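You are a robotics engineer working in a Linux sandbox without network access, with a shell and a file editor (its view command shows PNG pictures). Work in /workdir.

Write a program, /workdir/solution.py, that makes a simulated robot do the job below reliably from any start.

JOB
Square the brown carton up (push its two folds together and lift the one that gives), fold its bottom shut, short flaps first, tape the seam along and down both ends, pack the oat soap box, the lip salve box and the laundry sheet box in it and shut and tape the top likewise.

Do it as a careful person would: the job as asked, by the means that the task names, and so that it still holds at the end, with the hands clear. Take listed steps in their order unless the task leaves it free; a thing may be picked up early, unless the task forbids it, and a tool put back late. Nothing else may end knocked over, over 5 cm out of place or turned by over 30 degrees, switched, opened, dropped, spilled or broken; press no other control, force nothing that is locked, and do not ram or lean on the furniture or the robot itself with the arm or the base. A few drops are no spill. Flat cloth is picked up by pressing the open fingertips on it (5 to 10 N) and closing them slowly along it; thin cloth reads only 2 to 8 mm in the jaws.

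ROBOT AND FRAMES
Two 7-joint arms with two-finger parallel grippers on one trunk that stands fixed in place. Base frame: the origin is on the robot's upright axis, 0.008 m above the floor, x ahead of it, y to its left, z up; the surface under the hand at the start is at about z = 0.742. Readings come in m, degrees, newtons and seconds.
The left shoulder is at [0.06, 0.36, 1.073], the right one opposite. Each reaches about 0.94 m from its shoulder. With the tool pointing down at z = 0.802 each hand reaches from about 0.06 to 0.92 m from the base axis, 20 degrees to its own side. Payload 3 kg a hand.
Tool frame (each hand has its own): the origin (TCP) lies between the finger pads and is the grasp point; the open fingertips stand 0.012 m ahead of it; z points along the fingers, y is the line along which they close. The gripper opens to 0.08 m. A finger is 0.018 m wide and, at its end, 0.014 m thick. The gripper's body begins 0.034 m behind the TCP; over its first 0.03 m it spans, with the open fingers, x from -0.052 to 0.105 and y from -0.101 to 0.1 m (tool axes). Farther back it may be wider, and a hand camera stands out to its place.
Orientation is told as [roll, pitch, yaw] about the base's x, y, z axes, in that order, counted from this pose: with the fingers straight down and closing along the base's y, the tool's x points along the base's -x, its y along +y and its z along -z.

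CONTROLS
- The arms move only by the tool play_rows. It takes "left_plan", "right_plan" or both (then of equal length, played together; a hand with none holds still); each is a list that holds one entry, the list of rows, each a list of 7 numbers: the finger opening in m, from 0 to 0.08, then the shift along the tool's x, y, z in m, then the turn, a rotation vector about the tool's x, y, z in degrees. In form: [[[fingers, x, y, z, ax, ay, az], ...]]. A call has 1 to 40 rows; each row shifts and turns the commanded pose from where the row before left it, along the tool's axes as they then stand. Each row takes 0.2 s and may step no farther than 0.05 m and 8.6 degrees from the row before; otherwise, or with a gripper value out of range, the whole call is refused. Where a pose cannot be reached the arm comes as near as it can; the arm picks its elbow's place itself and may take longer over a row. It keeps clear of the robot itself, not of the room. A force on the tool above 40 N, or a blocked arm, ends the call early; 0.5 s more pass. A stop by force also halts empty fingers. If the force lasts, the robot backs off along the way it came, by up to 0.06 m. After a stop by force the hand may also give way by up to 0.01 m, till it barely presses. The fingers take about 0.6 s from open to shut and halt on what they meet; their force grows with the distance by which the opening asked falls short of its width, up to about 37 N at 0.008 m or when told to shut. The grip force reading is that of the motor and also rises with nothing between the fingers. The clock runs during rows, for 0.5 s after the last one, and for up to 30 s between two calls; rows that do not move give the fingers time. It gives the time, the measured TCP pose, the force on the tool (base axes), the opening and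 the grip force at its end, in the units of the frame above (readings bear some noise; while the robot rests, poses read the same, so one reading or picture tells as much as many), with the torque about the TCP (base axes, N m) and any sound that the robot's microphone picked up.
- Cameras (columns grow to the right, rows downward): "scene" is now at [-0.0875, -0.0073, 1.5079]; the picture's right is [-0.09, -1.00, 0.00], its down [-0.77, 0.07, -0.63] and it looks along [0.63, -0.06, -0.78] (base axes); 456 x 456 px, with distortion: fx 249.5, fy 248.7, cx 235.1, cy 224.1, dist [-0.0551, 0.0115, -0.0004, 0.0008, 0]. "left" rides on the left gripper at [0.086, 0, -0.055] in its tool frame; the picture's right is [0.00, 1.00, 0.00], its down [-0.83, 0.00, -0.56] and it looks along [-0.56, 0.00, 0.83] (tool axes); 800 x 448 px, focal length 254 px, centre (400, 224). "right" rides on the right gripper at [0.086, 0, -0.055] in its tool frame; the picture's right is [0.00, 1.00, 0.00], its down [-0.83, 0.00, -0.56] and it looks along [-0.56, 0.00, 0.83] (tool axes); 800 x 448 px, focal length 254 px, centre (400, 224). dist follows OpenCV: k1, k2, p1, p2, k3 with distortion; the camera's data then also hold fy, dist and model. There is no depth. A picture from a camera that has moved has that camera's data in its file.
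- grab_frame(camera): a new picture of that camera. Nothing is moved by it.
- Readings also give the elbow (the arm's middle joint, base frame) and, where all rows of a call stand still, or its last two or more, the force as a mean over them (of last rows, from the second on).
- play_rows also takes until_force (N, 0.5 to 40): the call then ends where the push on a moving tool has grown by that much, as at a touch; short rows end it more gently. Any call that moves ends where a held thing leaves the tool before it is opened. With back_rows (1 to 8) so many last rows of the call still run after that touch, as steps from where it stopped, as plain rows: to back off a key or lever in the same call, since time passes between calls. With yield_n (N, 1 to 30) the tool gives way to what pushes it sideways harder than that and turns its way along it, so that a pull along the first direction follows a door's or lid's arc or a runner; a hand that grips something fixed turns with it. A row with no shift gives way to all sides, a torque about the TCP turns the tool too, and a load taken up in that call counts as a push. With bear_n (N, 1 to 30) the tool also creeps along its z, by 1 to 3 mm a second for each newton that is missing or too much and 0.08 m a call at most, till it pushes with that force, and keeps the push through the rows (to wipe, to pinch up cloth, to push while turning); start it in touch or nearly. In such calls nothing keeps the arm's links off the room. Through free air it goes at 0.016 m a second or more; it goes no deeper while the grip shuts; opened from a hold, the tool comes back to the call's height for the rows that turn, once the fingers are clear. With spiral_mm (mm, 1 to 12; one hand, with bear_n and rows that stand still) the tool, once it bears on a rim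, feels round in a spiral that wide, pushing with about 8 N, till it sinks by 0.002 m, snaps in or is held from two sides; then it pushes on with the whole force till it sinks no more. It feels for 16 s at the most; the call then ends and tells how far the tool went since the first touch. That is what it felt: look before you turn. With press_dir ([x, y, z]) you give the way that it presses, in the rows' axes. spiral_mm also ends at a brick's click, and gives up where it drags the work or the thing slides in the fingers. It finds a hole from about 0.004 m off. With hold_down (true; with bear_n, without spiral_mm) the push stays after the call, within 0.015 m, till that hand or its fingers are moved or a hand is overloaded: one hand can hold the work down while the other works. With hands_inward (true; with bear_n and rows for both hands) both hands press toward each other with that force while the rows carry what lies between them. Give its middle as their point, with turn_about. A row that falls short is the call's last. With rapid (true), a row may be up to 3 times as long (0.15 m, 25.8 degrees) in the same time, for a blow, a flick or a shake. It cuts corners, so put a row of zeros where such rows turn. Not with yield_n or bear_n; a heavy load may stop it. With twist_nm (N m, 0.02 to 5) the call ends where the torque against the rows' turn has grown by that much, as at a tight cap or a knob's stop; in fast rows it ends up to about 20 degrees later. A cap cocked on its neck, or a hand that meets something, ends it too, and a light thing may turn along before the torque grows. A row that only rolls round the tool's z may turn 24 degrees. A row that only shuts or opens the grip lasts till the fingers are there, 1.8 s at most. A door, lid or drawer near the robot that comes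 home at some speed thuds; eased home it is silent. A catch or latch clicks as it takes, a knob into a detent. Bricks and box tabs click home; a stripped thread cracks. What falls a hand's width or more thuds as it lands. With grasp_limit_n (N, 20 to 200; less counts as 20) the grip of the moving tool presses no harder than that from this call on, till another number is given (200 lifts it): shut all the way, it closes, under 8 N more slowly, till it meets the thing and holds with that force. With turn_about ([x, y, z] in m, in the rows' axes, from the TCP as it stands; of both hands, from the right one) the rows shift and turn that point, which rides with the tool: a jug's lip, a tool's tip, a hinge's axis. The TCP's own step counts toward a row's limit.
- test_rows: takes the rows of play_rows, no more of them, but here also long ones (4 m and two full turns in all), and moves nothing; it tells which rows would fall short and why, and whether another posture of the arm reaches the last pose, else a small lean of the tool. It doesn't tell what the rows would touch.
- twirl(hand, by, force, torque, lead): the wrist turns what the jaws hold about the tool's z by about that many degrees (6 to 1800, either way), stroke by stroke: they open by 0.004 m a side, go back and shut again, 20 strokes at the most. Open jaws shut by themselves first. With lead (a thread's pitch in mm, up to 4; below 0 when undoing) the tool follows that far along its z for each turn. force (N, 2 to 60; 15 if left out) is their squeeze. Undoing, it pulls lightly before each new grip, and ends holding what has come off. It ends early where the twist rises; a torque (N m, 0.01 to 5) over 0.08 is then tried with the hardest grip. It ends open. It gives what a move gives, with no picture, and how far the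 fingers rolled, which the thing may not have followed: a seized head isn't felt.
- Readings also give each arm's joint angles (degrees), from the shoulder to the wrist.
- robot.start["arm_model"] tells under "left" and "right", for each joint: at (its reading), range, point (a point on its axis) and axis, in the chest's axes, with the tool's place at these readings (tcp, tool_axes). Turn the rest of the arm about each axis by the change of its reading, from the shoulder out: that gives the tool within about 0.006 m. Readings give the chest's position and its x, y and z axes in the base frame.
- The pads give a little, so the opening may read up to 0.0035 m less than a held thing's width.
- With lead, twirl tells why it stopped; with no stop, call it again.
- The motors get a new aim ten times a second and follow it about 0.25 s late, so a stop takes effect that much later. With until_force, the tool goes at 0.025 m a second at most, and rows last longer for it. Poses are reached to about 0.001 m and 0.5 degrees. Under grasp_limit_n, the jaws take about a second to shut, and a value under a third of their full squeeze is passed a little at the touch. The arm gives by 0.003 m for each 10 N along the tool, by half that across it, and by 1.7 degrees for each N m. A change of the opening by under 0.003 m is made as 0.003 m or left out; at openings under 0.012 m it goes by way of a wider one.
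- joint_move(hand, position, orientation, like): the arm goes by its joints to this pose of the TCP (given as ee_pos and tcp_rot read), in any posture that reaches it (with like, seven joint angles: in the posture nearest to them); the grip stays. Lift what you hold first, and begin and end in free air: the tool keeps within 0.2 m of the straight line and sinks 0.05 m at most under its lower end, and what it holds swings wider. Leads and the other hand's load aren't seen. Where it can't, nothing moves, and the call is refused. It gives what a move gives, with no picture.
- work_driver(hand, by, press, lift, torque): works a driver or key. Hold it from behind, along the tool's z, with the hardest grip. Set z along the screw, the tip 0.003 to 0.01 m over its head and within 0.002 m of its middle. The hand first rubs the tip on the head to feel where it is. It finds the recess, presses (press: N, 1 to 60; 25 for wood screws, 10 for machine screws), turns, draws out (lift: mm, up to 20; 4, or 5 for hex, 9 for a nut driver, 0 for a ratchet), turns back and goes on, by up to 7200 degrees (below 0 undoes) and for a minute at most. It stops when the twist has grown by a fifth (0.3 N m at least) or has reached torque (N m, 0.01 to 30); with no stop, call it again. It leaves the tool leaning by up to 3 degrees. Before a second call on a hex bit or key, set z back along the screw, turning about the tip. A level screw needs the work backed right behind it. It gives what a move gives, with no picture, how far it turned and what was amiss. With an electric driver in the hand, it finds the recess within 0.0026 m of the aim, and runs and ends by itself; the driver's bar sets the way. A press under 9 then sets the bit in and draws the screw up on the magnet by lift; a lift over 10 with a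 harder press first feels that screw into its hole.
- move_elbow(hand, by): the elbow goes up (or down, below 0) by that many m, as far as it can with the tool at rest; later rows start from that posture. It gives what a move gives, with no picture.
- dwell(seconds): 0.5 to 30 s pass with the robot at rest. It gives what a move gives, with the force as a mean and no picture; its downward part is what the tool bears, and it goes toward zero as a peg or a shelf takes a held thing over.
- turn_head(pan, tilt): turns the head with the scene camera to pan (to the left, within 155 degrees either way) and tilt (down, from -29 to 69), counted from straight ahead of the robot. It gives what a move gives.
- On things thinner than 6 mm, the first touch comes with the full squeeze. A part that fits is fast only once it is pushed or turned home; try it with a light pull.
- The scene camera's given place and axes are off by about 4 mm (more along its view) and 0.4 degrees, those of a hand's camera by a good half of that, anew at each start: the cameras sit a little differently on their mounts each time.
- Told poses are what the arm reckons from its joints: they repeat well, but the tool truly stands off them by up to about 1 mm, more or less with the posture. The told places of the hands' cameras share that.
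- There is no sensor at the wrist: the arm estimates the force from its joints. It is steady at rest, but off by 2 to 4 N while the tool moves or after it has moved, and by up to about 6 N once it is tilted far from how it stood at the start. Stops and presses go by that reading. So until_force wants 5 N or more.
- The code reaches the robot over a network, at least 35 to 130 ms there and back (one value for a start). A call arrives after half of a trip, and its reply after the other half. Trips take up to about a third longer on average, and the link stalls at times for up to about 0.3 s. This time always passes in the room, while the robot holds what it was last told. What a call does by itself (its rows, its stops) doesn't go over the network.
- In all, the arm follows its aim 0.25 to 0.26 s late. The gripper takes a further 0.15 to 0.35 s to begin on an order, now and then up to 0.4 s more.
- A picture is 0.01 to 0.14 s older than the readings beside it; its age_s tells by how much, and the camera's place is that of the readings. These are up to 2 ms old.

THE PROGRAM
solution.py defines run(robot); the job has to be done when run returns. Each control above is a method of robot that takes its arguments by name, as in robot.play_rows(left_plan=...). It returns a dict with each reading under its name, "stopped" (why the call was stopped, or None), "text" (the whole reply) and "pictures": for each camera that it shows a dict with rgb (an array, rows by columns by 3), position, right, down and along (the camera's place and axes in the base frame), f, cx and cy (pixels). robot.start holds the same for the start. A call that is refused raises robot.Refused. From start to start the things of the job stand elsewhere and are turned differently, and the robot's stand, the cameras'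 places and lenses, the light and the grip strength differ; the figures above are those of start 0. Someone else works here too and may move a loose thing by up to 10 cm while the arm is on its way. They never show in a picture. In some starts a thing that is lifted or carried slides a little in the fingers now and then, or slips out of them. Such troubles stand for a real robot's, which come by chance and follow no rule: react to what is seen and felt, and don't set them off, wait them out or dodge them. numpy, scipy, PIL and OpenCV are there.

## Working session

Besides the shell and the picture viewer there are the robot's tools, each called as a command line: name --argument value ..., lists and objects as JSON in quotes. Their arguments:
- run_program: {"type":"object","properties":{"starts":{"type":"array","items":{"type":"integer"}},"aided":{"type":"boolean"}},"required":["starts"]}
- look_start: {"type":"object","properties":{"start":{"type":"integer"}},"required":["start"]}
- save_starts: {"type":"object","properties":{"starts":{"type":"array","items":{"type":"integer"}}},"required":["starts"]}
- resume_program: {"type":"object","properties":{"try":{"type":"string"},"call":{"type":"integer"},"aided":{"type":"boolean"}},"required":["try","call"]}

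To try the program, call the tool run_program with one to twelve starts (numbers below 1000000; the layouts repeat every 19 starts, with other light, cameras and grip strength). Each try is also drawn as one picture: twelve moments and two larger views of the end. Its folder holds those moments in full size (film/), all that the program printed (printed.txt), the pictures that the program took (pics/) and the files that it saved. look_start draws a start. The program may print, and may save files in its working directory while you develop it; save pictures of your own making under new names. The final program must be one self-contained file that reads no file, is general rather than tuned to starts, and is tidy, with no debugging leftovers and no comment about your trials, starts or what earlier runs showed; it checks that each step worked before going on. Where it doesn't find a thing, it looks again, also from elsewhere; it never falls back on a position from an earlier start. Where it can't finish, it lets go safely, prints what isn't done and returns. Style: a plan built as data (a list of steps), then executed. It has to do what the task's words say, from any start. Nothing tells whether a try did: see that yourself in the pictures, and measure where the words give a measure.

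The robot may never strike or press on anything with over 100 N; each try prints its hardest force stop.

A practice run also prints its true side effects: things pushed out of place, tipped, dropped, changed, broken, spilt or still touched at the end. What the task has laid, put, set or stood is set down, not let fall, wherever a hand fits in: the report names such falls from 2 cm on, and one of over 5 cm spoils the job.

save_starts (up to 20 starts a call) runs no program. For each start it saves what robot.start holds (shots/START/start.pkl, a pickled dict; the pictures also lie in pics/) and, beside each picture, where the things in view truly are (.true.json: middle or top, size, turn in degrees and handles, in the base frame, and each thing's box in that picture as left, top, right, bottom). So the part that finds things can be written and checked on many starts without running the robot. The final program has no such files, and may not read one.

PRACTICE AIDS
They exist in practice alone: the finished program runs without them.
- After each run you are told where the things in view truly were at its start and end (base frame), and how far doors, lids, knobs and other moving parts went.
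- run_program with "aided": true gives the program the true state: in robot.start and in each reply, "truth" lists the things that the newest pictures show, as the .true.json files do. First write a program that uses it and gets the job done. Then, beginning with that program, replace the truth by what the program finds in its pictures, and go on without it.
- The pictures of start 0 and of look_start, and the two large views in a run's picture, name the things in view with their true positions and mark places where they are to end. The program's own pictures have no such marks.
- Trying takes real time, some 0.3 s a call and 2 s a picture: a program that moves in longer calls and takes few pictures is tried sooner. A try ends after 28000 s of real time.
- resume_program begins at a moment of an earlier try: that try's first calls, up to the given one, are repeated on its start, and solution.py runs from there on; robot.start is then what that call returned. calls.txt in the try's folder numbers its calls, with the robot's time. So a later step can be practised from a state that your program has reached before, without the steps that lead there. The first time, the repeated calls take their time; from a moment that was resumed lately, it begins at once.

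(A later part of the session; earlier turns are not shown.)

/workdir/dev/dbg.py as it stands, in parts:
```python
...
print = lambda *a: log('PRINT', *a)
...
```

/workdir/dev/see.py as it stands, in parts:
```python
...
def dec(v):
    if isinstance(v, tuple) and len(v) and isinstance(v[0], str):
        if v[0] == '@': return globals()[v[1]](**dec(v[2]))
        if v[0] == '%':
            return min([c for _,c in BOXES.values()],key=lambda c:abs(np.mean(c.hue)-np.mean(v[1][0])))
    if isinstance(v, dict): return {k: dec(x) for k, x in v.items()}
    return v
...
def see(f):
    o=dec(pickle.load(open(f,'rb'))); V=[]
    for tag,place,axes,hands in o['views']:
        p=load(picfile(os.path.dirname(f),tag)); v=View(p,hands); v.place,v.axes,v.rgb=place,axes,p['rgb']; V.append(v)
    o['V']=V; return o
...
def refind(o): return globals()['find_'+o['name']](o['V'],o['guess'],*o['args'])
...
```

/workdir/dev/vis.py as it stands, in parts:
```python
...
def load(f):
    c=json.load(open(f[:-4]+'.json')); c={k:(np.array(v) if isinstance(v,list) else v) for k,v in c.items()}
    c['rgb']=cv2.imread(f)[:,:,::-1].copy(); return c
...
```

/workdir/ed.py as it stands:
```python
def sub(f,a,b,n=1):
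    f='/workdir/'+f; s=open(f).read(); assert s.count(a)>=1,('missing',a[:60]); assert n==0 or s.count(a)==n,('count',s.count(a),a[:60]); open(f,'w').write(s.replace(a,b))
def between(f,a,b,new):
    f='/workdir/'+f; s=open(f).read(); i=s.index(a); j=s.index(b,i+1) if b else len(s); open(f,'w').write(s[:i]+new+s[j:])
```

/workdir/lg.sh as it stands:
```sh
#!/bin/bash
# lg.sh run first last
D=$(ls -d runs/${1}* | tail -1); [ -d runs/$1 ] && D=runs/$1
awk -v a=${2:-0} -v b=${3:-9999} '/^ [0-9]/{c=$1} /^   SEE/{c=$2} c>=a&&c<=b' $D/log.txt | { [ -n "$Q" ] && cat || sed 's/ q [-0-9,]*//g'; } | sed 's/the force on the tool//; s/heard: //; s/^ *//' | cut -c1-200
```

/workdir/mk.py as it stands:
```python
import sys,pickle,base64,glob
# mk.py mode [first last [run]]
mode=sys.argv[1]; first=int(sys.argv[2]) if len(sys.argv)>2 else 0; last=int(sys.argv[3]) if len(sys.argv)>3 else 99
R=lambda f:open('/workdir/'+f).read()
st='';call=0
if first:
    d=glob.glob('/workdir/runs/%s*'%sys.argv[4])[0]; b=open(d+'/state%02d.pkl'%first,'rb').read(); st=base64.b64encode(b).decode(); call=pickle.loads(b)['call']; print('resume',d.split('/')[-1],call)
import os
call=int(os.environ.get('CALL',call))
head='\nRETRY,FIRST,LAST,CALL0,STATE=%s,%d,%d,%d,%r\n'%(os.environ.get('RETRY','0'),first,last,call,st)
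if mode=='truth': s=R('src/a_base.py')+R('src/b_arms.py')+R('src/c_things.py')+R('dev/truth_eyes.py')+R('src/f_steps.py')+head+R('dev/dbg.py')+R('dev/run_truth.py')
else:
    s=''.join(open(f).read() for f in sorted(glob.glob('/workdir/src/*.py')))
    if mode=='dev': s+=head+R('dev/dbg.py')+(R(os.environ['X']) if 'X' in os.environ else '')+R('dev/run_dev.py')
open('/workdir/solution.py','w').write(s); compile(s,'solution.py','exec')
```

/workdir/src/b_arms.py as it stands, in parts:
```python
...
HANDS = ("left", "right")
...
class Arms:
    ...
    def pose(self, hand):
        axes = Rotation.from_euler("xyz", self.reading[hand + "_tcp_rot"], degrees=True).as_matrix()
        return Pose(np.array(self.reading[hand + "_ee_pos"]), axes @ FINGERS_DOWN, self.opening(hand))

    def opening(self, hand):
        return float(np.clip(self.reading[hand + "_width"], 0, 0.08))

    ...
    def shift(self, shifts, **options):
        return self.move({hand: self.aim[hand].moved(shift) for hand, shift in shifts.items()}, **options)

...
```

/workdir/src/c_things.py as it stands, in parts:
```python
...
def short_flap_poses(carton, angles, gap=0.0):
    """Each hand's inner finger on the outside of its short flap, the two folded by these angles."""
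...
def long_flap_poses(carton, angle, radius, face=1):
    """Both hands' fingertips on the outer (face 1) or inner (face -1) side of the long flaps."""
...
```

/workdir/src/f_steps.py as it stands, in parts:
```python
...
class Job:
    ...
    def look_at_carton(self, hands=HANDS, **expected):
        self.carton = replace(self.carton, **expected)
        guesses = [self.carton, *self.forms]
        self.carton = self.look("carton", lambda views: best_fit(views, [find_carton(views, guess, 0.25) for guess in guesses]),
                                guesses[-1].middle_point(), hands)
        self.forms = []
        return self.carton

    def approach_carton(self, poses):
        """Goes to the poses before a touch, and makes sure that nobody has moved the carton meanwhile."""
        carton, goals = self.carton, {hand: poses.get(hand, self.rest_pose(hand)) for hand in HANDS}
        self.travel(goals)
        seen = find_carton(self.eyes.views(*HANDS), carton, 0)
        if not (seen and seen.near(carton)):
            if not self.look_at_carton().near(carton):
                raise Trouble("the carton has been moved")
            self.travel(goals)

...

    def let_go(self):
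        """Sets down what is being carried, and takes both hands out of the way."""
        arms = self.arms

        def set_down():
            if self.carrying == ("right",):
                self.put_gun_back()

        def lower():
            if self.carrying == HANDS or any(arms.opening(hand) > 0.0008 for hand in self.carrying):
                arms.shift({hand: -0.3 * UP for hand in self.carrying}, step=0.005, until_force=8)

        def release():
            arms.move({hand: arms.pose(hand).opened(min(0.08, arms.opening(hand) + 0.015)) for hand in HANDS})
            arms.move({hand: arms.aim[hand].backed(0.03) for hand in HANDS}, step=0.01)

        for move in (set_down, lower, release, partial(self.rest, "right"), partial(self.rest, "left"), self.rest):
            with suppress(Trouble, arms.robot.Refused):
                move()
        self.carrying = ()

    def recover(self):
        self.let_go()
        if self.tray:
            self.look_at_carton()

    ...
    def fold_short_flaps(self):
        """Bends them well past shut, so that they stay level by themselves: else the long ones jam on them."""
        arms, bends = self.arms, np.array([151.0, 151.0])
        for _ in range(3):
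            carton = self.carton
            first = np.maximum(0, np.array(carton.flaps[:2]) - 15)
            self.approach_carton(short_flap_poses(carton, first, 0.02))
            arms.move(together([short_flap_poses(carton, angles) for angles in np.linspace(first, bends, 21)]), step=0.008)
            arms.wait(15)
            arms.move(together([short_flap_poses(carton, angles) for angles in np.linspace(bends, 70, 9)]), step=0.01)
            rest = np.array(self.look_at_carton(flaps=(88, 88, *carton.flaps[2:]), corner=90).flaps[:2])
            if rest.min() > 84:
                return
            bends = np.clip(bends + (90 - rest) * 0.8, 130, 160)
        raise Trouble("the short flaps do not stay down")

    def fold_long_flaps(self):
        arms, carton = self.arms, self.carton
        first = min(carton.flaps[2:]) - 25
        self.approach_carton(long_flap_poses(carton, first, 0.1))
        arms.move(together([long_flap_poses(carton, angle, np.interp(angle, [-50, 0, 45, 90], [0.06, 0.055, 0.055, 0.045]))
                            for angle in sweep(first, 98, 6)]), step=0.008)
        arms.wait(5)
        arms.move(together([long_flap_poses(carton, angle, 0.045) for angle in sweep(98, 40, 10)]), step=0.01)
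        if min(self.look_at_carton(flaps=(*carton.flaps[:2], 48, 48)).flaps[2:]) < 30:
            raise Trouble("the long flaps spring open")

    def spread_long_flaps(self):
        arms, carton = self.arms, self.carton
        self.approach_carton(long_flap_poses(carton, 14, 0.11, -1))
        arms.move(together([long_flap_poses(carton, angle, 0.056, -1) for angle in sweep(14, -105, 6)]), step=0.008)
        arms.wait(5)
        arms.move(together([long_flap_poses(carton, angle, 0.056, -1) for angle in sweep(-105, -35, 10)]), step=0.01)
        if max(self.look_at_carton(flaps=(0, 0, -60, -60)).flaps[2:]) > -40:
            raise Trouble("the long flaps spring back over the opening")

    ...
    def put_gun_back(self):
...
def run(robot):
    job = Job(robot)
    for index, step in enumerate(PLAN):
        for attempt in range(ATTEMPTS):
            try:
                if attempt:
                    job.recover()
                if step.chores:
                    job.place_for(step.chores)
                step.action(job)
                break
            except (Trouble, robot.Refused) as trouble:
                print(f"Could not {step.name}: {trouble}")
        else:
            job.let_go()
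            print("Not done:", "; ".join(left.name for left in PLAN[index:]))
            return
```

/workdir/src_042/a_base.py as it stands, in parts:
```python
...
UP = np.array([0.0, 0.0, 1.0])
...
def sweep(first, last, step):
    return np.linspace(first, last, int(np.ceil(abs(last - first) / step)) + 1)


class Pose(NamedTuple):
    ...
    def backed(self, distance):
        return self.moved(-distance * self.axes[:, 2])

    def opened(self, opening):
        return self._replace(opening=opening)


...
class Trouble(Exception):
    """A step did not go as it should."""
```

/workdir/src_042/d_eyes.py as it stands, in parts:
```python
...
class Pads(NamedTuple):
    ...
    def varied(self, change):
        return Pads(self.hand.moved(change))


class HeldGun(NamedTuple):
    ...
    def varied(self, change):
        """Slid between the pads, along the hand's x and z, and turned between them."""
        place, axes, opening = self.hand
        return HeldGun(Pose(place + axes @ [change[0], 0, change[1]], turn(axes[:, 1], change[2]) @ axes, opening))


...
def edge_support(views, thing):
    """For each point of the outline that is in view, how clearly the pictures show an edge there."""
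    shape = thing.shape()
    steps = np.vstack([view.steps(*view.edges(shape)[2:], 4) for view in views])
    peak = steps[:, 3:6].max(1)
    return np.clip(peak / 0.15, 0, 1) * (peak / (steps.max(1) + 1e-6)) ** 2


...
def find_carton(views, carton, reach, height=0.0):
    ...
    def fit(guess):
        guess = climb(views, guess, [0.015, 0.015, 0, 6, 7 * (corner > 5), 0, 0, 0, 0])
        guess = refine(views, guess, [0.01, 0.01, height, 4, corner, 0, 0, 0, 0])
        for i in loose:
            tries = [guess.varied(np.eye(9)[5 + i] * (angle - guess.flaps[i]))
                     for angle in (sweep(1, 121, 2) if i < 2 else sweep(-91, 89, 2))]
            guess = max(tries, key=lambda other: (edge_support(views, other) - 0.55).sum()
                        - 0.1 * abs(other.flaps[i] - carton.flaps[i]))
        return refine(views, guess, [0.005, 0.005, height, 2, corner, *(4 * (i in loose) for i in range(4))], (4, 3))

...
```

View /workdir/m.png

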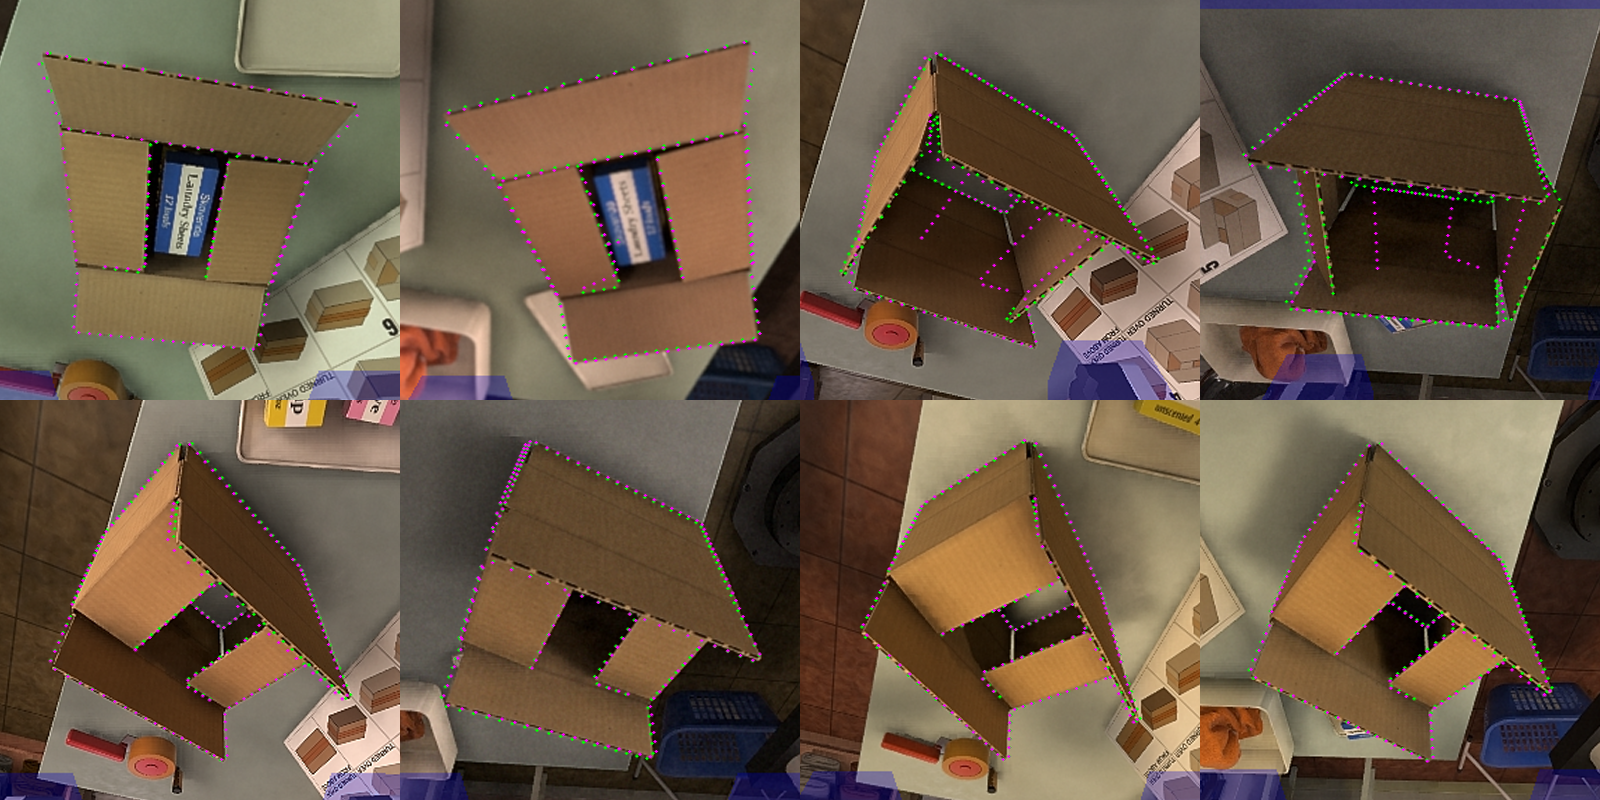

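```bash
cd /workdir && python3 - <<'E'
from ed import *
sub('src/d_eyes.py','''        for i in loose:
            tries = [guess.varied(np.eye(9)[5 + i] * (angle - guess.flaps[i]))
                     for angle in (sweep(1, 121, 2) if i < 2 else sweep(-91, 89, 2))]
            guess = max(tries, key=lambda other: (edge_support(views, other) - 0.55).sum()
                        - 0.1 * abs(other.flaps[i] - carton.flaps[i]))
''','''        for i in loose + loose[:-1]:
            tries = [guess.varied(np.eye(9)[5 + i] * (angle - guess.flaps[i]))
                     for angle in (sweep(-25, 99, 2) if i < 2 else sweep(-91, 89, 2))]
            guess = max(tries, key=lambda other: (edge_support(views, other) - 0.55).sum()
                        - 0.15 * min(20, abs(other.flaps[i] - carton.flaps[i])))
''')
E
cat > dev/e32.py <<'E'
exec(open('dev/see.py').read())
for f in sorted(glob.glob('runs/04*/see*_carton*.pkl')+glob.glob('runs/03[7-9]*/see*_carton*.pkl')):
    o=dec(pickle.load(open(f,'rb'))); g=o['guess']
    if o['args'][0] and o['true'] and g.flaps[0] not in (0,90) and max(g.flaps[2:])<20 and g.flaps[0]<100:
        o=see(f); t=time.time(); r=refind(o)
        print(f[5:],g.stance[:3],np.round(g.flaps[:2]),'true',np.round(o['true'].flaps[:2]),'found',r and np.round(r.flaps[:2]),'%.1fs'%(time.time()-t))
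E
OMP_NUM_THREADS=1 python3 dev/e32.py
```

```text
037_start2/see053_carton14.pkl inv [88 88] true [88. 88.] found [88. 88.] 0.8s
037_start2/see201_carton38.pkl upr [88 88] true [86. 87.] found [89. 97.] 2.2s
042_start11/see075_carton19.pkl inv [88 88] true [-7. 35.] found [-6. 33.] 0.8s
042_start13/see052_carton18.pkl inv [88 88] true [87. 87.] found [86. 87.] 0.8s
043_start11/see126_carton28.pkl inv [88 88] true [90. 86.] found [88. 84.] 0.8s
043_start3/see105_carton24.pkl inv [88 88] true [86. 88.] found [86. 88.] 0.8s
```

```bash
cd /workdir && python3 - <<'E'
from ed import *
between('src/f_steps.py','    def let_go','    def recover','''    def holds_something(self):
        return self.carrying == HANDS or any(self.arms.opening(hand) > 0.0008 for hand in self.carrying)

    def let_go(self):
        """Sets down what is being carried, and takes both hands out of the way."""
        arms = self.arms

        def set_down():
            if self.carrying == ("right",):
                self.put_gun_back()
            elif self.holds_something() and arms.shift({hand: -0.3 * UP for hand in self.carrying}, step=0.004, until_force=8):
                self.carrying = ()

        def release():
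            arms.move({hand: arms.pose(hand).opened(min(0.08, arms.opening(hand) + 0.015)) for hand in HANDS})
            arms.move({hand: arms.aim[hand].backed(0.03) for hand in HANDS}, step=0.01)

        with suppress(Trouble, arms.robot.Refused):
            set_down()
        if self.holds_something():
            raise Trouble("what is in the hand could not be set down")
        self.carrying = ()
        for move in (release, partial(self.rest, "right"), partial(self.rest, "left"), self.rest):
            with suppress(Trouble, arms.robot.Refused):
                move()

''')
sub('src/f_steps.py','''            job.let_go()
            print(''','''            with suppress(Trouble):
                job.let_go()
            print(''')
sub('src/f_steps.py','''            self.approach_carton(short_flap_poses(carton, first, 0.02))
''','''            self.approach_carton(short_flap_poses(carton, first, 0.02))
            self.carton = replace(carton, flaps=(88, 88, *carton.flaps[2:]), corner=90)
''')
sub('src/f_steps.py','self.look_at_carton(flaps=(88, 88, *carton.flaps[2:]), corner=90)','self.look_at_carton()')
sub('src/f_steps.py','first = np.maximum(0, np.array(carton.flaps[:2]) - 15)','first = np.interp(carton.flaps[:2], [-30, 0, 15, 90], [-30, 0, 0, 70])')
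sub('src/f_steps.py','rest.min() > 84','rest.min() > 82')
sub('src/f_steps.py','''        self.approach_carton(long_flap_poses(carton, first, 0.1))
''','''        self.approach_carton(long_flap_poses(carton, first, 0.1))
        self.carton = replace(carton, flaps=(*carton.flaps[:2], 48, 48))
''')
sub('src/f_steps.py','self.look_at_carton(flaps=(*carton.flaps[:2], 48, 48))','self.look_at_carton()')
sub('src/f_steps.py','''        self.approach_carton(long_flap_poses(carton, 14, 0.11, -1))
''','''        self.approach_carton(long_flap_poses(carton, 14, 0.11, -1))
        self.carton = replace(carton, flaps=(0, 0, -60, -60))
''')
sub('src/f_steps.py','self.look_at_carton(flaps=(0, 0, -60, -60))','self.look_at_carton()')
E
RETRY=1 python3 mk.py dev
```

```text
(no output)
```

run_program --starts '[38,39,40,41,42,43]' --aided true

```text
start 38: the program ran to its end; ended at 703 s after 388 calls; force stops 0; side effects: none; picture: runs/045_start38/film.png
truly, at the start (base frame, m): brown carton middle [0.635, -0.165, 0.744], turned -86.0 degrees; oat soap box middle [0.562, 0.257, 0.762], turned -156.0 degrees; brown carton inside top [0.59, -0.168, 0.821], turned -86.0 degrees; lip salve box middle [0.592, 0.178, 0.757], turned -165.0 degrees; laundry sheet box middle [0.619, 0.103, 0.761], turned -158.0 degrees; toiletries tray middle [0.59, 0.182, 0.747], turned -160.0 degrees; brown carton back wall middle [0.646, -0.314, 0.753], turned to 178.0 degrees (shut 90.0, open 0.0); brown carton back bottom flap middle [0.558, -0.321, 0.753], turned to 0.0 degrees (shut 90.0, open 0.0); brown carton back top flap middle [0.735, -0.307, 0.753], turned to 0.0 degrees (shut 90.0, open 0.0); brown carton left wall middle [0.632, -0.13, 0.751], turned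 to 2.0 degrees (shut 90.0, open 0.0); brown carton front bottom flap middle [0.546, -0.171, 0.744], turned to 0.0 degrees (shut 90.0, open 0.0); brown carton front top flap middle [0.724, -0.158, 0.744], turned to 0.0 degrees (shut 90.0, open 0.0); brown carton left bottom flap middle [0.548, -0.136, 0.751], turned to 0.0 degrees (shut 90.0, open 0.0); brown carton left top flap middle [0.717, -0.123, 0.751], turned to 0.0 degrees (shut 90.0, open 0.0); orange t-shirt middle [0.924, 0.31, 0.778], its own corners (two of the hem, then the upper outer ends) [[0.937, 0.232, 0.748], [0.922, 0.303, 0.748], [1.017, 0.369, 0.747], [0.854, 0.248, 0.747]], the middle of its top edge [0.939, 0.396, 0.751], 21% lying open; washing tub middle [0.934, 0.308, 0.777], turned -84.0 degrees
truly, at the end (base frame, m): brown carton middle [0.642, -0.149, 0.795], turned -150.0 degrees; oat soap box middle [0.562, 0.257, 0.762], turned -156.0 degrees; lip salve box middle [0.592, 0.178, 0.757], turned -165.0 degrees; laundry sheet box middle [0.619, 0.103, 0.761], turned -158.0 degrees; brown carton back top flap middle [0.56, -0.019, 0.884], turned to -0.3 degrees (shut 90.0, open 0.0); toiletries tray middle [0.59, 0.182, 0.747], turned -160.0 degrees; brown carton right top flap middle [0.504, -0.14, 0.88], turned to 0.0 degrees (shut 90.0, open 0.0); brown carton back wall middle [0.56, -0.02, 0.795], turned to 92.5 degrees (shut 90.0, open 0.0)
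truly, parts that move: brown carton back wall turns from 90 (shut) to 0 (open) degrees: 178 at the start, 46.6 to 178 on the way, 92.5 at the end; brown carton back bottom flap turns from 90 (shut) to 0 (open) degrees: 0 at the start, -0.7 to 90.3 on the way, 90.2 at the end; brown carton back top flap turns from 90 (shut) to 0 (open) degrees: 0 at the start, -0.3 to 1.2 on the way, -0.3 at the end; brown carton left wall turns from 90 (shut) to 0 (open) degrees: 2 at the start, 2 to 133.4 on the way, 87.5 at the end; brown carton front bottom flap turns from 90 (shut) to 0 (open) degrees: 0 at the start, 0 to 90.3 on the way, 90.2 at the end; brown carton front top flap turns from 90 (shut) to 0 (open) degrees: 0 at the start, 0 to 1.8 on the way, 0.9 at the end; brown carton left bottom flap turns from 90 (shut) to 0 (open) degrees: 0 at the start, 0 to 143.1 on the way, 89.9 at the end; brown carton left top flap turns from 90 (shut) to 0 (open) degrees: 0 at the start, 0 to 0.1 on the way, 0.1 at the end

start 39: the program ran to its end; ended at 793 s after 418 calls; force stops 0; side effects: none; picture: runs/045_start39/film.png
truly, at the start (base frame, m): brown carton middle [0.622, -0.04, 0.761], turned -107.0 degrees; oat soap box middle [0.616, 0.212, 0.78], turned 71.0 degrees; brown carton inside top [0.58, -0.027, 0.838], turned -107.0 degrees; lip salve box middle [0.539, 0.245, 0.775], turned 62.0 degrees; laundry sheet box middle [0.466, 0.277, 0.779], turned 69.0 degrees; brown carton back wall middle [0.578, -0.183, 0.77], turned to 178.0 degrees (shut 90.0, open 0.0); brown carton back bottom flap middle [0.493, -0.157, 0.77], turned to 0.0 degrees (shut 90.0, open 0.0); brown carton back top flap middle [0.663, -0.209, 0.77], turned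 to 0.0 degrees (shut 90.0, open 0.0); brown carton front bottom flap middle [0.538, -0.013, 0.761], turned to 0.0 degrees (shut 90.0, open 0.0); brown carton left wall middle [0.633, -0.006, 0.768], turned to 2.0 degrees (shut 90.0, open 0.0); brown carton left bottom flap middle [0.552, 0.019, 0.768], turned to 0.0 degrees (shut 90.0, open 0.0); brown carton front top flap middle [0.707, -0.066, 0.761], turned to 0.0 degrees (shut 90.0, open 0.0); toiletries tray middle [0.543, 0.244, 0.765], turned 67.0 degrees; brown carton left top flap middle [0.714, -0.031, 0.768], turned to 0.0 degrees (shut 90.0, open 0.0); red tape gun middle [0.684, -0.466, 0.789], turned -10.0 degrees; orange t-shirt middle [0.885, 0.392, 0.795], its own corners (two of the hem, then the upper outer ends) [[0.898, 0.314, 0.765], [0.882, 0.385, 0.765], [0.977, 0.452, 0.765], [0.815, 0.329, 0.765]], the middle of its top edge [0.898, 0.478, 0.769], 21% lying open
truly, at the end (base frame, m): brown carton middle [0.641, -0.216, 0.886], turned -10.0 degrees; oat soap box middle [0.616, 0.212, 0.78], turned 71.0 degrees; brown carton inside top [0.655, -0.141, 0.931], turned -10.0 degrees; lip salve box middle [0.539, 0.245, 0.775], turned 62.0 degrees; laundry sheet box middle [0.466, 0.277, 0.779], turned 69.0 degrees; toiletries tray middle [0.543, 0.244, 0.765], turned 67.0 degrees; brown carton front bottom flap middle [0.648, -0.179, 0.937], turned to 90.2 degrees (shut 90.0, open 0.0); red tape gun middle [0.687, -0.465, 0.789], turned -10.0 degrees; brown carton left bottom flap middle [0.585, -0.13, 0.933], turned to 89.9 degrees (shut 90.0, open 0.0)
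truly, parts that move: brown carton back wall turns from 90 (shut) to 0 (open) degrees: 178 at the start, 46.2 to 178 on the way, 92.6 at the end; brown carton back bottom flap turns from 90 (shut) to 0 (open) degrees: 0 at the start, -0.3 to 90.3 on the way, 90.2 at the end; brown carton back top flap turns from 90 (shut) to 0 (open) degrees: 0 at the start, 0 to 1.5 on the way, 1.3 at the end; brown carton front bottom flap turns from 90 (shut) to 0 (open) degrees: 0 at the start, 0 to 90.3 on the way, 90.2 at the end; brown carton left wall turns from 90 (shut) to 0 (open) degrees: 2 at the start, 2 to 133.8 on the way, 87.4 at the end; brown carton left bottom flap turns from 90 (shut) to 0 (open) degrees: 0 at the start, 0 to 143.7 on the way, 89.9 at the end; brown carton front top flap turns from 90 (shut) to 0 (open) degrees: 0 at the start, 0 to 2.3 on the way, 1.4 at the end; brown carton left top flap turns from 90 (shut) to 0 (open) degrees: 0 at the start, 0 to 0.1 on the way, 0.1 at the end

start 40: the program ran to its end; ended at 688 s after 356 calls; force stops 0; side effects: none; picture: runs/045_start40/film.png
truly, at the start (base frame, m): brown carton middle [0.562, -0.277, 0.759], turned -85.0 degrees; oat soap box middle [0.535, 0.166, 0.777], turned -148.0 degrees; brown carton inside top [0.517, -0.281, 0.836], turned -85.0 degrees; lip salve box middle [0.575, 0.092, 0.772], turned -157.0 degrees; laundry sheet box middle [0.613, 0.022, 0.776], turned -150.0 degrees; brown carton back bottom flap middle [0.486, -0.434, 0.768], turned to 0.0 degrees (shut 90.0, open 0.0); brown carton back wall middle [0.575, -0.426, 0.768], turned to 178.0 degrees (shut 90.0, open 0.0); toiletries tray middle [0.573, 0.096, 0.762], turned -152.0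 degrees; brown carton back top flap middle [0.663, -0.418, 0.768], turned to 0.0 degrees (shut 90.0, open 0.0); red tape gun middle [0.594, -0.64, 0.786], turned 9.0 degrees; brown carton front bottom flap middle [0.473, -0.285, 0.759], turned to 0.0 degrees (shut 90.0, open 0.0); brown carton left bottom flap middle [0.474, -0.249, 0.766], turned to 0.0 degrees (shut 90.0, open 0.0); brown carton left wall middle [0.559, -0.242, 0.766], turned to 2.0 degrees (shut 90.0, open 0.0); brown carton front top flap middle [0.65, -0.269, 0.759], turned to 0.0 degrees (shut 90.0, open 0.0); brown carton left top flap middle [0.643, -0.234, 0.766], turned to 0.0 degrees (shut 90.0, open 0.0); orange t-shirt middle [0.909, 0.151, 0.793], its own corners (two of the hem, then the upper outer ends) [[0.907, 0.072, 0.763], [0.905, 0.145, 0.763], [1.012, 0.191, 0.762], [0.828, 0.103, 0.762]], the middle of its top edge [0.94, 0.233, 0.766], 21% lying open
truly, at the end (base frame, m): brown carton middle [0.583, -0.264, 0.81], turned -158.0 degrees; oat soap box middle [0.535, 0.166, 0.777], turned -148.0 degrees; lip salve box middle [0.575, 0.092, 0.772], turned -157.0 degrees; laundry sheet box middle [0.613, 0.022, 0.776], turned -150.0 degrees; brown carton right top flap middle [0.449, -0.236, 0.895], turned to 0.0 degrees (shut 90.0, open 0.0); brown carton front top flap middle [0.583, -0.263, 0.899], turned to 1.4 degrees (shut 90.0, open 0.0); red tape gun middle [0.595, -0.64, 0.786], turned 9.0 degrees; brown carton right wall middle [0.449, -0.236, 0.81], turned to 88.1 degrees (shut 90.0, open 0.0); toiletries tray middle [0.573, 0.096, 0.762], turned -152.0 degrees; brown carton back top flap middle [0.521, -0.123, 0.899], turned to 0.0 degrees (shut 90.0, open 0.0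)
truly, parts that move: brown carton back bottom flap turns from 90 (shut) to 0 (open) degrees: 0 at the start, -1.5 to 90.3 on the way, 90.2 at the end; brown carton back wall turns from 90 (shut) to 0 (open) degrees: 178 at the start, 45.9 to 178 on the way, 91.9 at the end; brown carton back top flap turns from 90 (shut) to 0 (open) degrees: 0 at the start, -0.3 to 1.5 on the way, 0 at the end; brown carton front bottom flap turns from 90 (shut) to 0 (open) degrees: 0 at the start, -0.9 to 90.3 on the way, 90.2 at the end; brown carton left bottom flap turns from 90 (shut) to 0 (open) degrees: 0 at the start, 0 to 143.3 on the way, 89.9 at the end; brown carton left wall turns from 90 (shut) to 0 (open) degrees: 2 at the start, 2 to 134.1 on the way, 88.1 at the end; brown carton front top flap turns from 90 (shut) to 0 (open) degrees: 0 at the start, 0 to 2.1 on the way, 1.4 at the end; brown carton left top flap turns from 90 (shut) to 0 (open) degrees: 0 at the start, 0 to 0.1 on the way, 0.1 at the end

start 41: the program ran to its end; ended at 591 s after 307 calls; force stops 0; side effects: none; picture: runs/045_start41/film.png
truly, at the start (base frame, m): brown carton middle [0.717, -0.083, 0.745], turned -78.0 degrees; oat soap box middle [0.715, 0.175, 0.763], turned 25.0 degrees; brown carton inside top [0.674, -0.093, 0.822], turned -78.0 degrees; lip salve box middle [0.685, 0.254, 0.758], turned 16.0 degrees; laundry sheet box middle [0.657, 0.329, 0.762], turned 23.0 degrees; brown carton back bottom flap middle [0.661, -0.248, 0.754], turned to 0.0 degrees (shut 90.0, open 0.0); toiletries tray middle [0.687, 0.25, 0.748], turned 21.0 degrees; brown carton back wall middle [0.748, -0.23, 0.754], turned to 178.0 degrees (shut 90.0, open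 0.0); brown carton front bottom flap middle [0.63, -0.102, 0.745], turned to 0.0 degrees (shut 90.0, open 0.0); brown carton left bottom flap middle [0.627, -0.067, 0.751], turned to 0.0 degrees (shut 90.0, open 0.0); brown carton left wall middle [0.71, -0.049, 0.751], turned to 2.0 degrees (shut 90.0, open 0.0); brown carton back top flap middle [0.835, -0.212, 0.754], turned to 0.0 degrees (shut 90.0, open 0.0); red tape gun middle [0.751, -0.524, 0.772], turned -3.0 degrees; brown carton front top flap middle [0.804, -0.065, 0.745], turned to 0.0 degrees (shut 90.0, open 0.0); brown carton left top flap middle [0.793, -0.031, 0.751], turned to 0.0 degrees (shut 90.0, open 0.0)
truly, at the end (base frame, m): brown carton middle [0.648, -0.233, 0.87], turned 14.0 degrees; oat soap box middle [0.715, 0.175, 0.763], turned 25.0 degrees; brown carton inside top [0.629, -0.158, 0.914], turned 14.0 degrees; lip salve box middle [0.685, 0.254, 0.758], turned 16.0 degrees; laundry sheet box middle [0.657, 0.329, 0.762], turned 23.0 degrees; brown carton left bottom flap middle [0.561, -0.177, 0.917], turned to 88.8 degrees (shut 90.0, open 0.0); brown carton front bottom flap middle [0.641, -0.203, 0.943], turned to 53.0 degrees (shut 90.0, open 0.0); brown carton left wall middle [0.524, -0.184, 0.87], turned to 87.4 degrees (shut 90.0, open 0.0); toiletries tray middle [0.687, 0.25, 0.748], turned 21.0 degrees
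truly, parts that move: brown carton back bottom flap turns from 90 (shut) to 0 (open) degrees: 0 at the start, -0.2 to 90.3 on the way, 53.3 at the end; brown carton back wall turns from 90 (shut) to 0 (open) degrees: 178 at the start, 46.7 to 178 on the way, 92.6 at the end; brown carton front bottom flap turns from 90 (shut) to 0 (open) degrees: 0 at the start, 0 to 90 on the way, 53 at the end; brown carton left bottom flap turns from 90 (shut) to 0 (open) degrees: 0 at the start, 0 to 143.9 on the way, 88.8 at the end; brown carton left wall turns from 90 (shut) to 0 (open) degrees: 2 at the start, 2 to 133.3 on the way, 87.4 at the end; brown carton back top flap turns from 90 (shut) to 0 (open) degrees: 0 at the start, -0.2 to 1.3 on the way, 1 at the end; brown carton front top flap turns from 90 (shut) to 0 (open) degrees: 0 at the start, 0 to 1.4 on the way, 0.7 at the end; brown carton left top flap turns from 90 (shut) to 0 (open) degrees: 0 at the start, 0 to 0.1 on the way, 0.1 at the end

start 42: the program ran to its end; ended at 726 s after 379 calls; force stops 0; side effects: none; picture: runs/045_start42/film.png
truly, at the start (base frame, m): brown carton middle [0.629, -0.164, 0.761], turned -96.0 degrees; oat soap box middle [0.517, 0.232, 0.779], turned -86.0 degrees; brown carton inside top [0.585, -0.159, 0.838], turned -96.0 degrees; lip salve box middle [0.601, 0.232, 0.774], turned -95.0 degrees; laundry sheet box middle [0.681, 0.232, 0.778], turned -88.0 degrees; brown carton left wall middle [0.633, -0.129, 0.767], turned to 2.0 degrees (shut 90.0, open 0.0); brown carton front bottom flap middle [0.541, -0.154, 0.761], turned to 0.0 degrees (shut 90.0, open 0.0); brown carton left bottom flap middle [0.549, -0.12, 0.767], turned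 to 0.0 degrees (shut 90.0, open 0.0); brown carton back wall middle [0.613, -0.313, 0.77], turned to 178.0 degrees (shut 90.0, open 0.0); brown carton back bottom flap middle [0.525, -0.303, 0.77], turned to 0.0 degrees (shut 90.0, open 0.0); brown carton left top flap middle [0.718, -0.138, 0.767], turned to 0.0 degrees (shut 90.0, open 0.0); brown carton front top flap middle [0.718, -0.173, 0.761], turned to 0.0 degrees (shut 90.0, open 0.0); brown carton back top flap middle [0.701, -0.322, 0.77], turned to 0.0 degrees (shut 90.0, open 0.0); toiletries tray middle [0.597, 0.232, 0.764], turned -90.0 degrees; carton leaflet middle [0.929, -0.11, 0.892], turned -87.0 degrees
truly, at the end (base frame, m): brown carton middle [0.634, -0.196, 0.812], turned -156.0 degrees; oat soap box middle [0.517, 0.232, 0.779], turned -86.0 degrees; lip salve box middle [0.601, 0.232, 0.774], turned -95.0 degrees; laundry sheet box middle [0.681, 0.232, 0.778], turned -88.0 degrees; toiletries tray middle [0.597, 0.232, 0.764], turned -90.0 degrees; brown carton right top flap middle [0.499, -0.172, 0.897], turned to -0.0 degrees (shut 90.0, open 0.0); brown carton back top flap middle [0.567, -0.058, 0.9], turned to 0.1 degrees (shut 90.0, open 0.0); brown carton front top flap middle [0.634, -0.195, 0.9], turned to 1.4 degrees (shut 90.0, open 0.0); red tape gun middle [0.7, -0.599, 0.788], turned -6.0 degrees
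truly, parts that move: brown carton left wall turns from 90 (shut) to 0 (open) degrees: 2 at the start, 2 to 133.9 on the way, 87.8 at the end; brown carton front bottom flap turns from 90 (shut) to 0 (open) degrees: 0 at the start, 0 to 90.3 on the way, 90.2 at the end; brown carton left bottom flap turns from 90 (shut) to 0 (open) degrees: 0 at the start, 0 to 143 on the way, 89.9 at the end; brown carton back wall turns from 90 (shut) to 0 (open) degrees: 178 at the start, 46.1 to 178 on the way, 92.2 at the end; brown carton back bottom flap turns from 90 (shut) to 0 (open) degrees: 0 at the start, -0.7 to 90.3 on the way, 90.2 at the end; brown carton left top flap turns from 90 (shut) to 0 (open) degrees: 0 at the start, 0 to 0.1 on the way, 0.1 at the end; brown carton front top flap turns from 90 (shut) to 0 (open) degrees: 0 at the start, 0 to 2.8 on the way, 1.4 at the end; brown carton back top flap turns from 90 (shut) to 0 (open) degrees: 0 at the start, -0.3 to 1.2 on the way, 0.1 at the end

start 43: the program ran to its end; ended at 638 s after 318 calls; force stops 0; side effects: none; picture: runs/045_start43/film.png
truly, at the start (base frame, m): brown carton middle [0.559, -0.047, 0.759], turned -98.0 degrees; oat soap box middle [0.609, 0.208, 0.778], turned 47.0 degrees; brown carton inside top [0.515, -0.041, 0.836], turned -98.0 degrees; lip salve box middle [0.551, 0.269, 0.773], turned 38.0 degrees; laundry sheet box middle [0.496, 0.328, 0.777], turned 45.0 degrees; brown carton back wall middle [0.537, -0.195, 0.769], turned to 178.0 degrees (shut 90.0, open 0.0); brown carton back bottom flap middle [0.449, -0.183, 0.769], turned to 0.0 degrees (shut 90.0, open 0.0); toiletries tray middle [0.554, 0.266, 0.763], turned 43.0 degrees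; brown carton back top flap middle [0.625, -0.208, 0.769], turned to 0.0 degrees (shut 90.0, open 0.0); brown carton front bottom flap middle [0.471, -0.034, 0.759], turned to 0.0 degrees (shut 90.0, open 0.0); brown carton left wall middle [0.564, -0.012, 0.766], turned to 2.0 degrees (shut 90.0, open 0.0); brown carton left bottom flap middle [0.48, 0.0, 0.766], turned to 0.0 degrees (shut 90.0, open 0.0); brown carton front top flap middle [0.647, -0.06, 0.759], turned to 0.0 degrees (shut 90.0, open 0.0); brown carton left top flap middle [0.648, -0.024, 0.766], turned to 0.0 degrees (shut 90.0, open 0.0); red tape gun middle [0.587, -0.444, 0.787], turned -13.0 degrees; orange t-shirt middle [0.875, 0.424, 0.793], its own corners (two of the hem, then the upper outer ends) [[0.882, 0.345, 0.763], [0.872, 0.417, 0.763], [0.973, 0.475, 0.763], [0.8, 0.367, 0.763]], the middle of its top edge [0.896, 0.508, 0.767], 21% lying open
truly, at the end (base frame, m): brown carton middle [0.609, -0.166, 0.884], turned -8.0 degrees; oat soap box middle [0.609, 0.208, 0.778], turned 47.0 degrees; brown carton inside top [0.62, -0.09, 0.929], turned -8.0 degrees; lip salve box middle [0.551, 0.269, 0.773], turned 38.0 degrees; laundry sheet box middle [0.496, 0.328, 0.777], turned 45.0 degrees; toiletries tray middle [0.554, 0.266, 0.763], turned 43.0 degrees; red tape gun middle [0.587, -0.445, 0.787], turned -13.0 degrees; brown carton left bottom flap middle [0.549, -0.081, 0.931], turned to 89.9 degrees (shut 90.0, open 0.0); brown carton back bottom flap middle [0.631, -0.052, 0.935], turned to 90.2 degrees (shut 90.0, open 0.0); brown carton back wall middle [0.636, -0.014, 0.884], turned to 92.3 degrees (shut 90.0, open 0.0); brown carton left wall middle [0.512, -0.075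, 0.884], turned to 87.7 degrees (shut 90.0, open 0.0); brown carton front bottom flap middle [0.614, -0.128, 0.935], turned to 90.2 degrees (shut 90.0, open 0.0)
truly, parts that move: brown carton back wall turns from 90 (shut) to 0 (open) degrees: 178 at the start, 46.2 to 178 on the way, 92.3 at the end; brown carton back bottom flap turns from 90 (shut) to 0 (open) degrees: 0 at the start, -0.9 to 90.3 on the way, 90.2 at the end; brown carton back top flap turns from 90 (shut) to 0 (open) degrees: 0 at the start, -0.1 to 2.7 on the way, 1.5 at the end; brown carton front bottom flap turns from 90 (shut) to 0 (open) degrees: 0 at the start, 0 to 90.3 on the way, 90.2 at the end; brown carton left wall turns from 90 (shut) to 0 (open) degrees: 2 at the start, 2 to 133.8 on the way, 87.7 at the end; brown carton left bottom flap turns from 90 (shut) to 0 (open) degrees: 0 at the start, 0 to 143.4 on the way, 89.9 at the end; brown carton front top flap turns from 90 (shut) to 0 (open) degrees: 0 at the start, 0 to 2.6 on the way, 1.4 at the end; brown carton left top flap turns from 90 (shut) to 0 (open) degrees: 0 at the start, 0 to 0.1 on the way, 0.1 at the end
```

```bash
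cd /workdir; python3 sm.py 045
```

```text
== 045_start38 TROUBLE 8 #190 tape the tape does not hold all along | s9#296 carton0 NONE | s9#316 carton 1,1,0/0.0 c-1 f90,90,89,90 | s10 chose m9#7 12s | s10#321 carton0 NONE | s10#339 F3 left short: row 6 (row 6: the arm would meet the other arm; short by 0.016  | TROUBLE 10 #339 spread_long_flaps approach_carton travel travel swing carry the left hand could not reach its pose | s10 chose m10#14 7s | s10#353 F2 left short: row 6 (row 6: the arm would meet the other arm; short by 0.016  | TROUBLE 10 #353 spread_long_flaps approach_carton travel travel swing carry the left hand could not reach its pose | s10 chose m10#14 7s | s10#367 F2 left short: row 6 (row 6: the arm would meet the other arm; short by 0.014  | TROUBLE 10 #367 spread_long_flaps approach_carton travel travel swing carry the left hand could not reach its pose | s10 chose m10#14 7s | END t703
== 045_start39 TROUBLE 8 #201 tape the tape does not hold all along | s9#292 carton0 NONE | s9#312 carton 0,1,-0/-0.4 c-0 f90,90,89,89 | TROUBLE 9 #312 turn_over the carton has not turned with the hand | s9#323 carton 0,1,-0/-0.3 c-0 f90,90,89,89 | TROUBLE 9 #339 turn_over the carton has not turned with the hand | s9#355 carton0 NONE | s9#375 carton -0,1,-0/-0.5 c0 f90,90,89,89 | TROUBLE 9 #375 turn_over the carton has not turned with the hand | s9#386 carton 0,1,-0/-0.6 c-0 f90,90,89,89 | s9#391 carton0 NONE | s9#397 carton 0,1,-0/-0.5 c-0 f90,90,89,89 | TROUBLE 9 #411 turn_over the carton has not turned with the hand | PRINT Not done: turn | END t793
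== 045_start40 s0#5 carton -3,-6,0/-0.1 c0 f0,0,0,0 | s1#10 carton0 NONE | s8#139 carton0 NONE | s9#212 carton0 NONE | s9#232 carton -1,-1,0/-0.2 c-0 f90,90,89,90 | TROUBLE 9 #232 turn_over the carton has not turned with the hand | s9#243 carton -1,-1,0/-0.1 c-0 f90,90,89,90 | s9#248 carton0 NONE | s9#254 carton -1,-1,0/-0.2 c-1 f90,90,89,90 | TROUBLE 9 #268 turn_over the carton has not turned with the hand | s9#284 carton0 NONE | s9#304 carton -1,-0,0/-0.4 c-0 f90,90,89,90 | s10 chose m4#14 5s | s10#307 F2 left short: row 5 (row 5: the arm would meet the other arm; short by 0.025  | END t688
== 045_start41 s0#5 carton -0,-6,1/0.4 c0 f0,0,0,0 | s4#71 carton0 NONE | s8#155 carton0 NONE | s8#160 gun -136,7,1/180.0 | s8#168 gun NONE | s8#174 gun -131,7,1/179.9 | TROUBLE 8 #178 tape take_gun hover the tape gun does not stay in its place | s8#199 carton0 -17,-4,1/-0.1 c-0 f0,0,1,-0 | s8#202 gun -144,8,1/179.9 | s8#210 gun -99,5,1/-180.0 | s8#218 gun -144,8,1/179.8 | TROUBLE 8 #218 tape take_gun hover the tape gun does not stay in its place | s8#239 carton0 -21,-5,1/-0.1 c2 f0,0,1,-0 | s8#242 gun -142,7,1/179.9 | END t591
== 045_start42 s0#6 carton 2,-5,1/-0.1 c0 f0,0,0,0 | TROUBLE 8 #183 tape the tape does not hold all along | s9#273 carton -0,-0,1/-0.3 c1 f90,90,89,90 | TROUBLE 9 #273 turn_over the carton has not turned with the hand | s9#284 carton -0,-1,1/-0.2 c1 f90,90,89,90 | TROUBLE 9 #300 turn_over the carton has not turned with the hand | s9#327 carton 0,-0,1/-0.1 c0 f90,90,89,90 | s10 chose m10#14 13s | s10#330 F2 left short: row 6 (row 6: the arm would meet the other arm; short by 0.016  | TROUBLE 10 #330 spread_long_flaps approach_carton travel travel swing carry the left hand could not reach its pose | s10 chose m10#14 12s | s10#344 F1 left short: row 6 (row 6: the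 arm would meet the other arm; short by 0.017  | TROUBLE 10 #344 spread_long_flaps approach_carton travel travel swing carry the left hand could not reach its pose | s10 chose m10#14 12s | END t726
== 045_start43 s9#210 carton0 NONE | s9#230 carton 1,0,0/-0.1 c0 f90,90,90,89 | TROUBLE 9 #230 turn_over the carton has not turned with the hand | s9#241 carton 1,0,0/0.0 c-0 f90,90,90,89 | TROUBLE 9 #257 turn_over the carton has not turned with the hand | s9#284 carton 1,0,0/-0.2 c-0 f90,90,89,89 | TROUBLE 9 #284 turn_over the carton has not turned with the hand | s9#295 carton 2,0,0/-0.2 c-0 f90,90,89,89 | TROUBLE 9 #311 turn_over the carton has not turned with the hand | PRINT Not done: turn | END t638
```

```bash
cd /workdir && Q=1 ./lg.sh 045_start43 204 230 | grep -v "^[0-9]* t[0-9]*$"; for s in 38 39 42; do grep -B14 "TROUBLE 8" runs/045_start$s/log.txt >/dev/null; grep "pressed\|taped" runs/045_start$s/log.txt | tr '\n' ' '; echo; done
```

```text
SEE 205 carton r0.25 true (620,-92,758) 79.8 inv c87.7 f90,90,90,90 err 1,-0,0/0.1 c0 f0,0,-0,-0 q0.83,0.97
208 t442 | l 640,18,856 F -1,1,0 w0.0 q 10,46,6,97,82,73,38 | r 601,-202,863 F 2,4,0 w80.1 q -9,31,8,124,89,71,-154
SEE 210 carton r0 true (620,-92,758) 79.8 inv c87.7 f90,90,90,90 err NONE 
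211 t444 | l 640,18,1088 F 2,2,-2 w0.0 q 10,22,5,102,79,77,57 | r 602,-202,1088 F 3,3,1 w80.1 q -10,3,8,128,84,74,-129
214 t451 | l 554,24,1203 F 0,-0,-1 w79.8 q 22,-1,10,104,7,66,-30 | r 644,-224,1203 F 0,2,1 w80.1 q -1,7,10,91,12,82,-92
SEE 216 carton r0.25 true (620,-92,758) 79.8 inv c87.7 f90,90,90,90 err 1,-0,0/0.2 c0 f0,0,-0,-0 q0.82,0.97
219 t459 | l 641,19,855 F -1,2,1 w0.0 q 9,46,8,97,81,72,38 | r 602,-203,862 F 2,2,1 w80.1 q -9,31,8,124,89,70,-154
220 t461 | l 639,-1,855 F 0,14,2 w0.0 q 10,47,8,97,82,70,38 | r 606,-183,863 F 0,-9,2 w80.1 q -8,32,9,123,91,69,-154
221 t469 | l 639,-0,933 F 3,13,-2 w0.0 q 11,38,8,101,82,72,44 | r 606,-182,941 F -1,-8,2 w80.1 q -11,21,12,127,89,69,34
222 t471 | l 639,-1,843 F 2,13,-0 w0.0 q 11,48,8,96,83,70,37 | r 606,-183,851 F 0,-6,2 w80.1 q -10,34,12,122,90,68,25
223 t472 | l 639,-0,831 F 2,13,-0 w0.0 q 11,50,8,95,83,70,37 | r 606,-183,838 F -1,-7,1 w80.1 q -10,36,11,121,90,67,24
224 t474 | l 640,19,832 F 0,0,-0 w0.0 q 9,49,7,96,82,72,36 | r 602,-203,840 F 2,6,2 w80.1 q -12,35,10,122,89,69,24
225 t477 | l 641,19,1088 F 0,1,0 w0.0 q 9,22,7,102,79,76,57 | r 601,-203,1088 F 2,6,1 w80.1 q -13,3,11,128,84,74,51
228 t485 | l 553,24,1149 F 0,1,-2 w79.8 q 21,0,12,110,6,60,-30 | r 644,-225,1148 F 2,2,1 w80.1 q 2,7,8,99,11,75,-93
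SEE 230 carton r0.25 true (622,-93,758) 79.8 upr c92.3 f0,0,0,1 err 1,0,0/-0.1 c0 f90,90,90,89 q0.74,0.91
SEE 230 carton r0.25 true (622,-93,758) 79.8 upr c92.3 f0,0,0,1 err 0,0,0/-0.1 c1 f0,-0,0,-1 q0.73,0.85
TROUBLE 9 #230 turn_over the carton has not turned with the hand
PRINT Could not turn the carton over: the carton has not turned with the hand
   pressed 3 depth 5    pressed 6 depth 5    pressed 15 depth 5    pressed 17 depth 19    pressed 3 depth 5    pressed 6 depth 7    pressed 15 depth 7    pressed 18 depth 8    taped 1.00 
   pressed 3 depth 8    pressed 6 depth 5    pressed 15 depth 5    pressed 17 depth 19    pressed 3 depth 8    pressed 6 depth 5    pressed 15 depth 5    pressed 18 depth 1    taped 1.00 
   pressed 3 depth 8    pressed 6 depth 5    pressed 15 depth 5    pressed 17 depth 19    pressed 3 depth 7    pressed 6 depth 5    pressed 15 depth 5    pressed 18 depth 4    taped 1.00 
```

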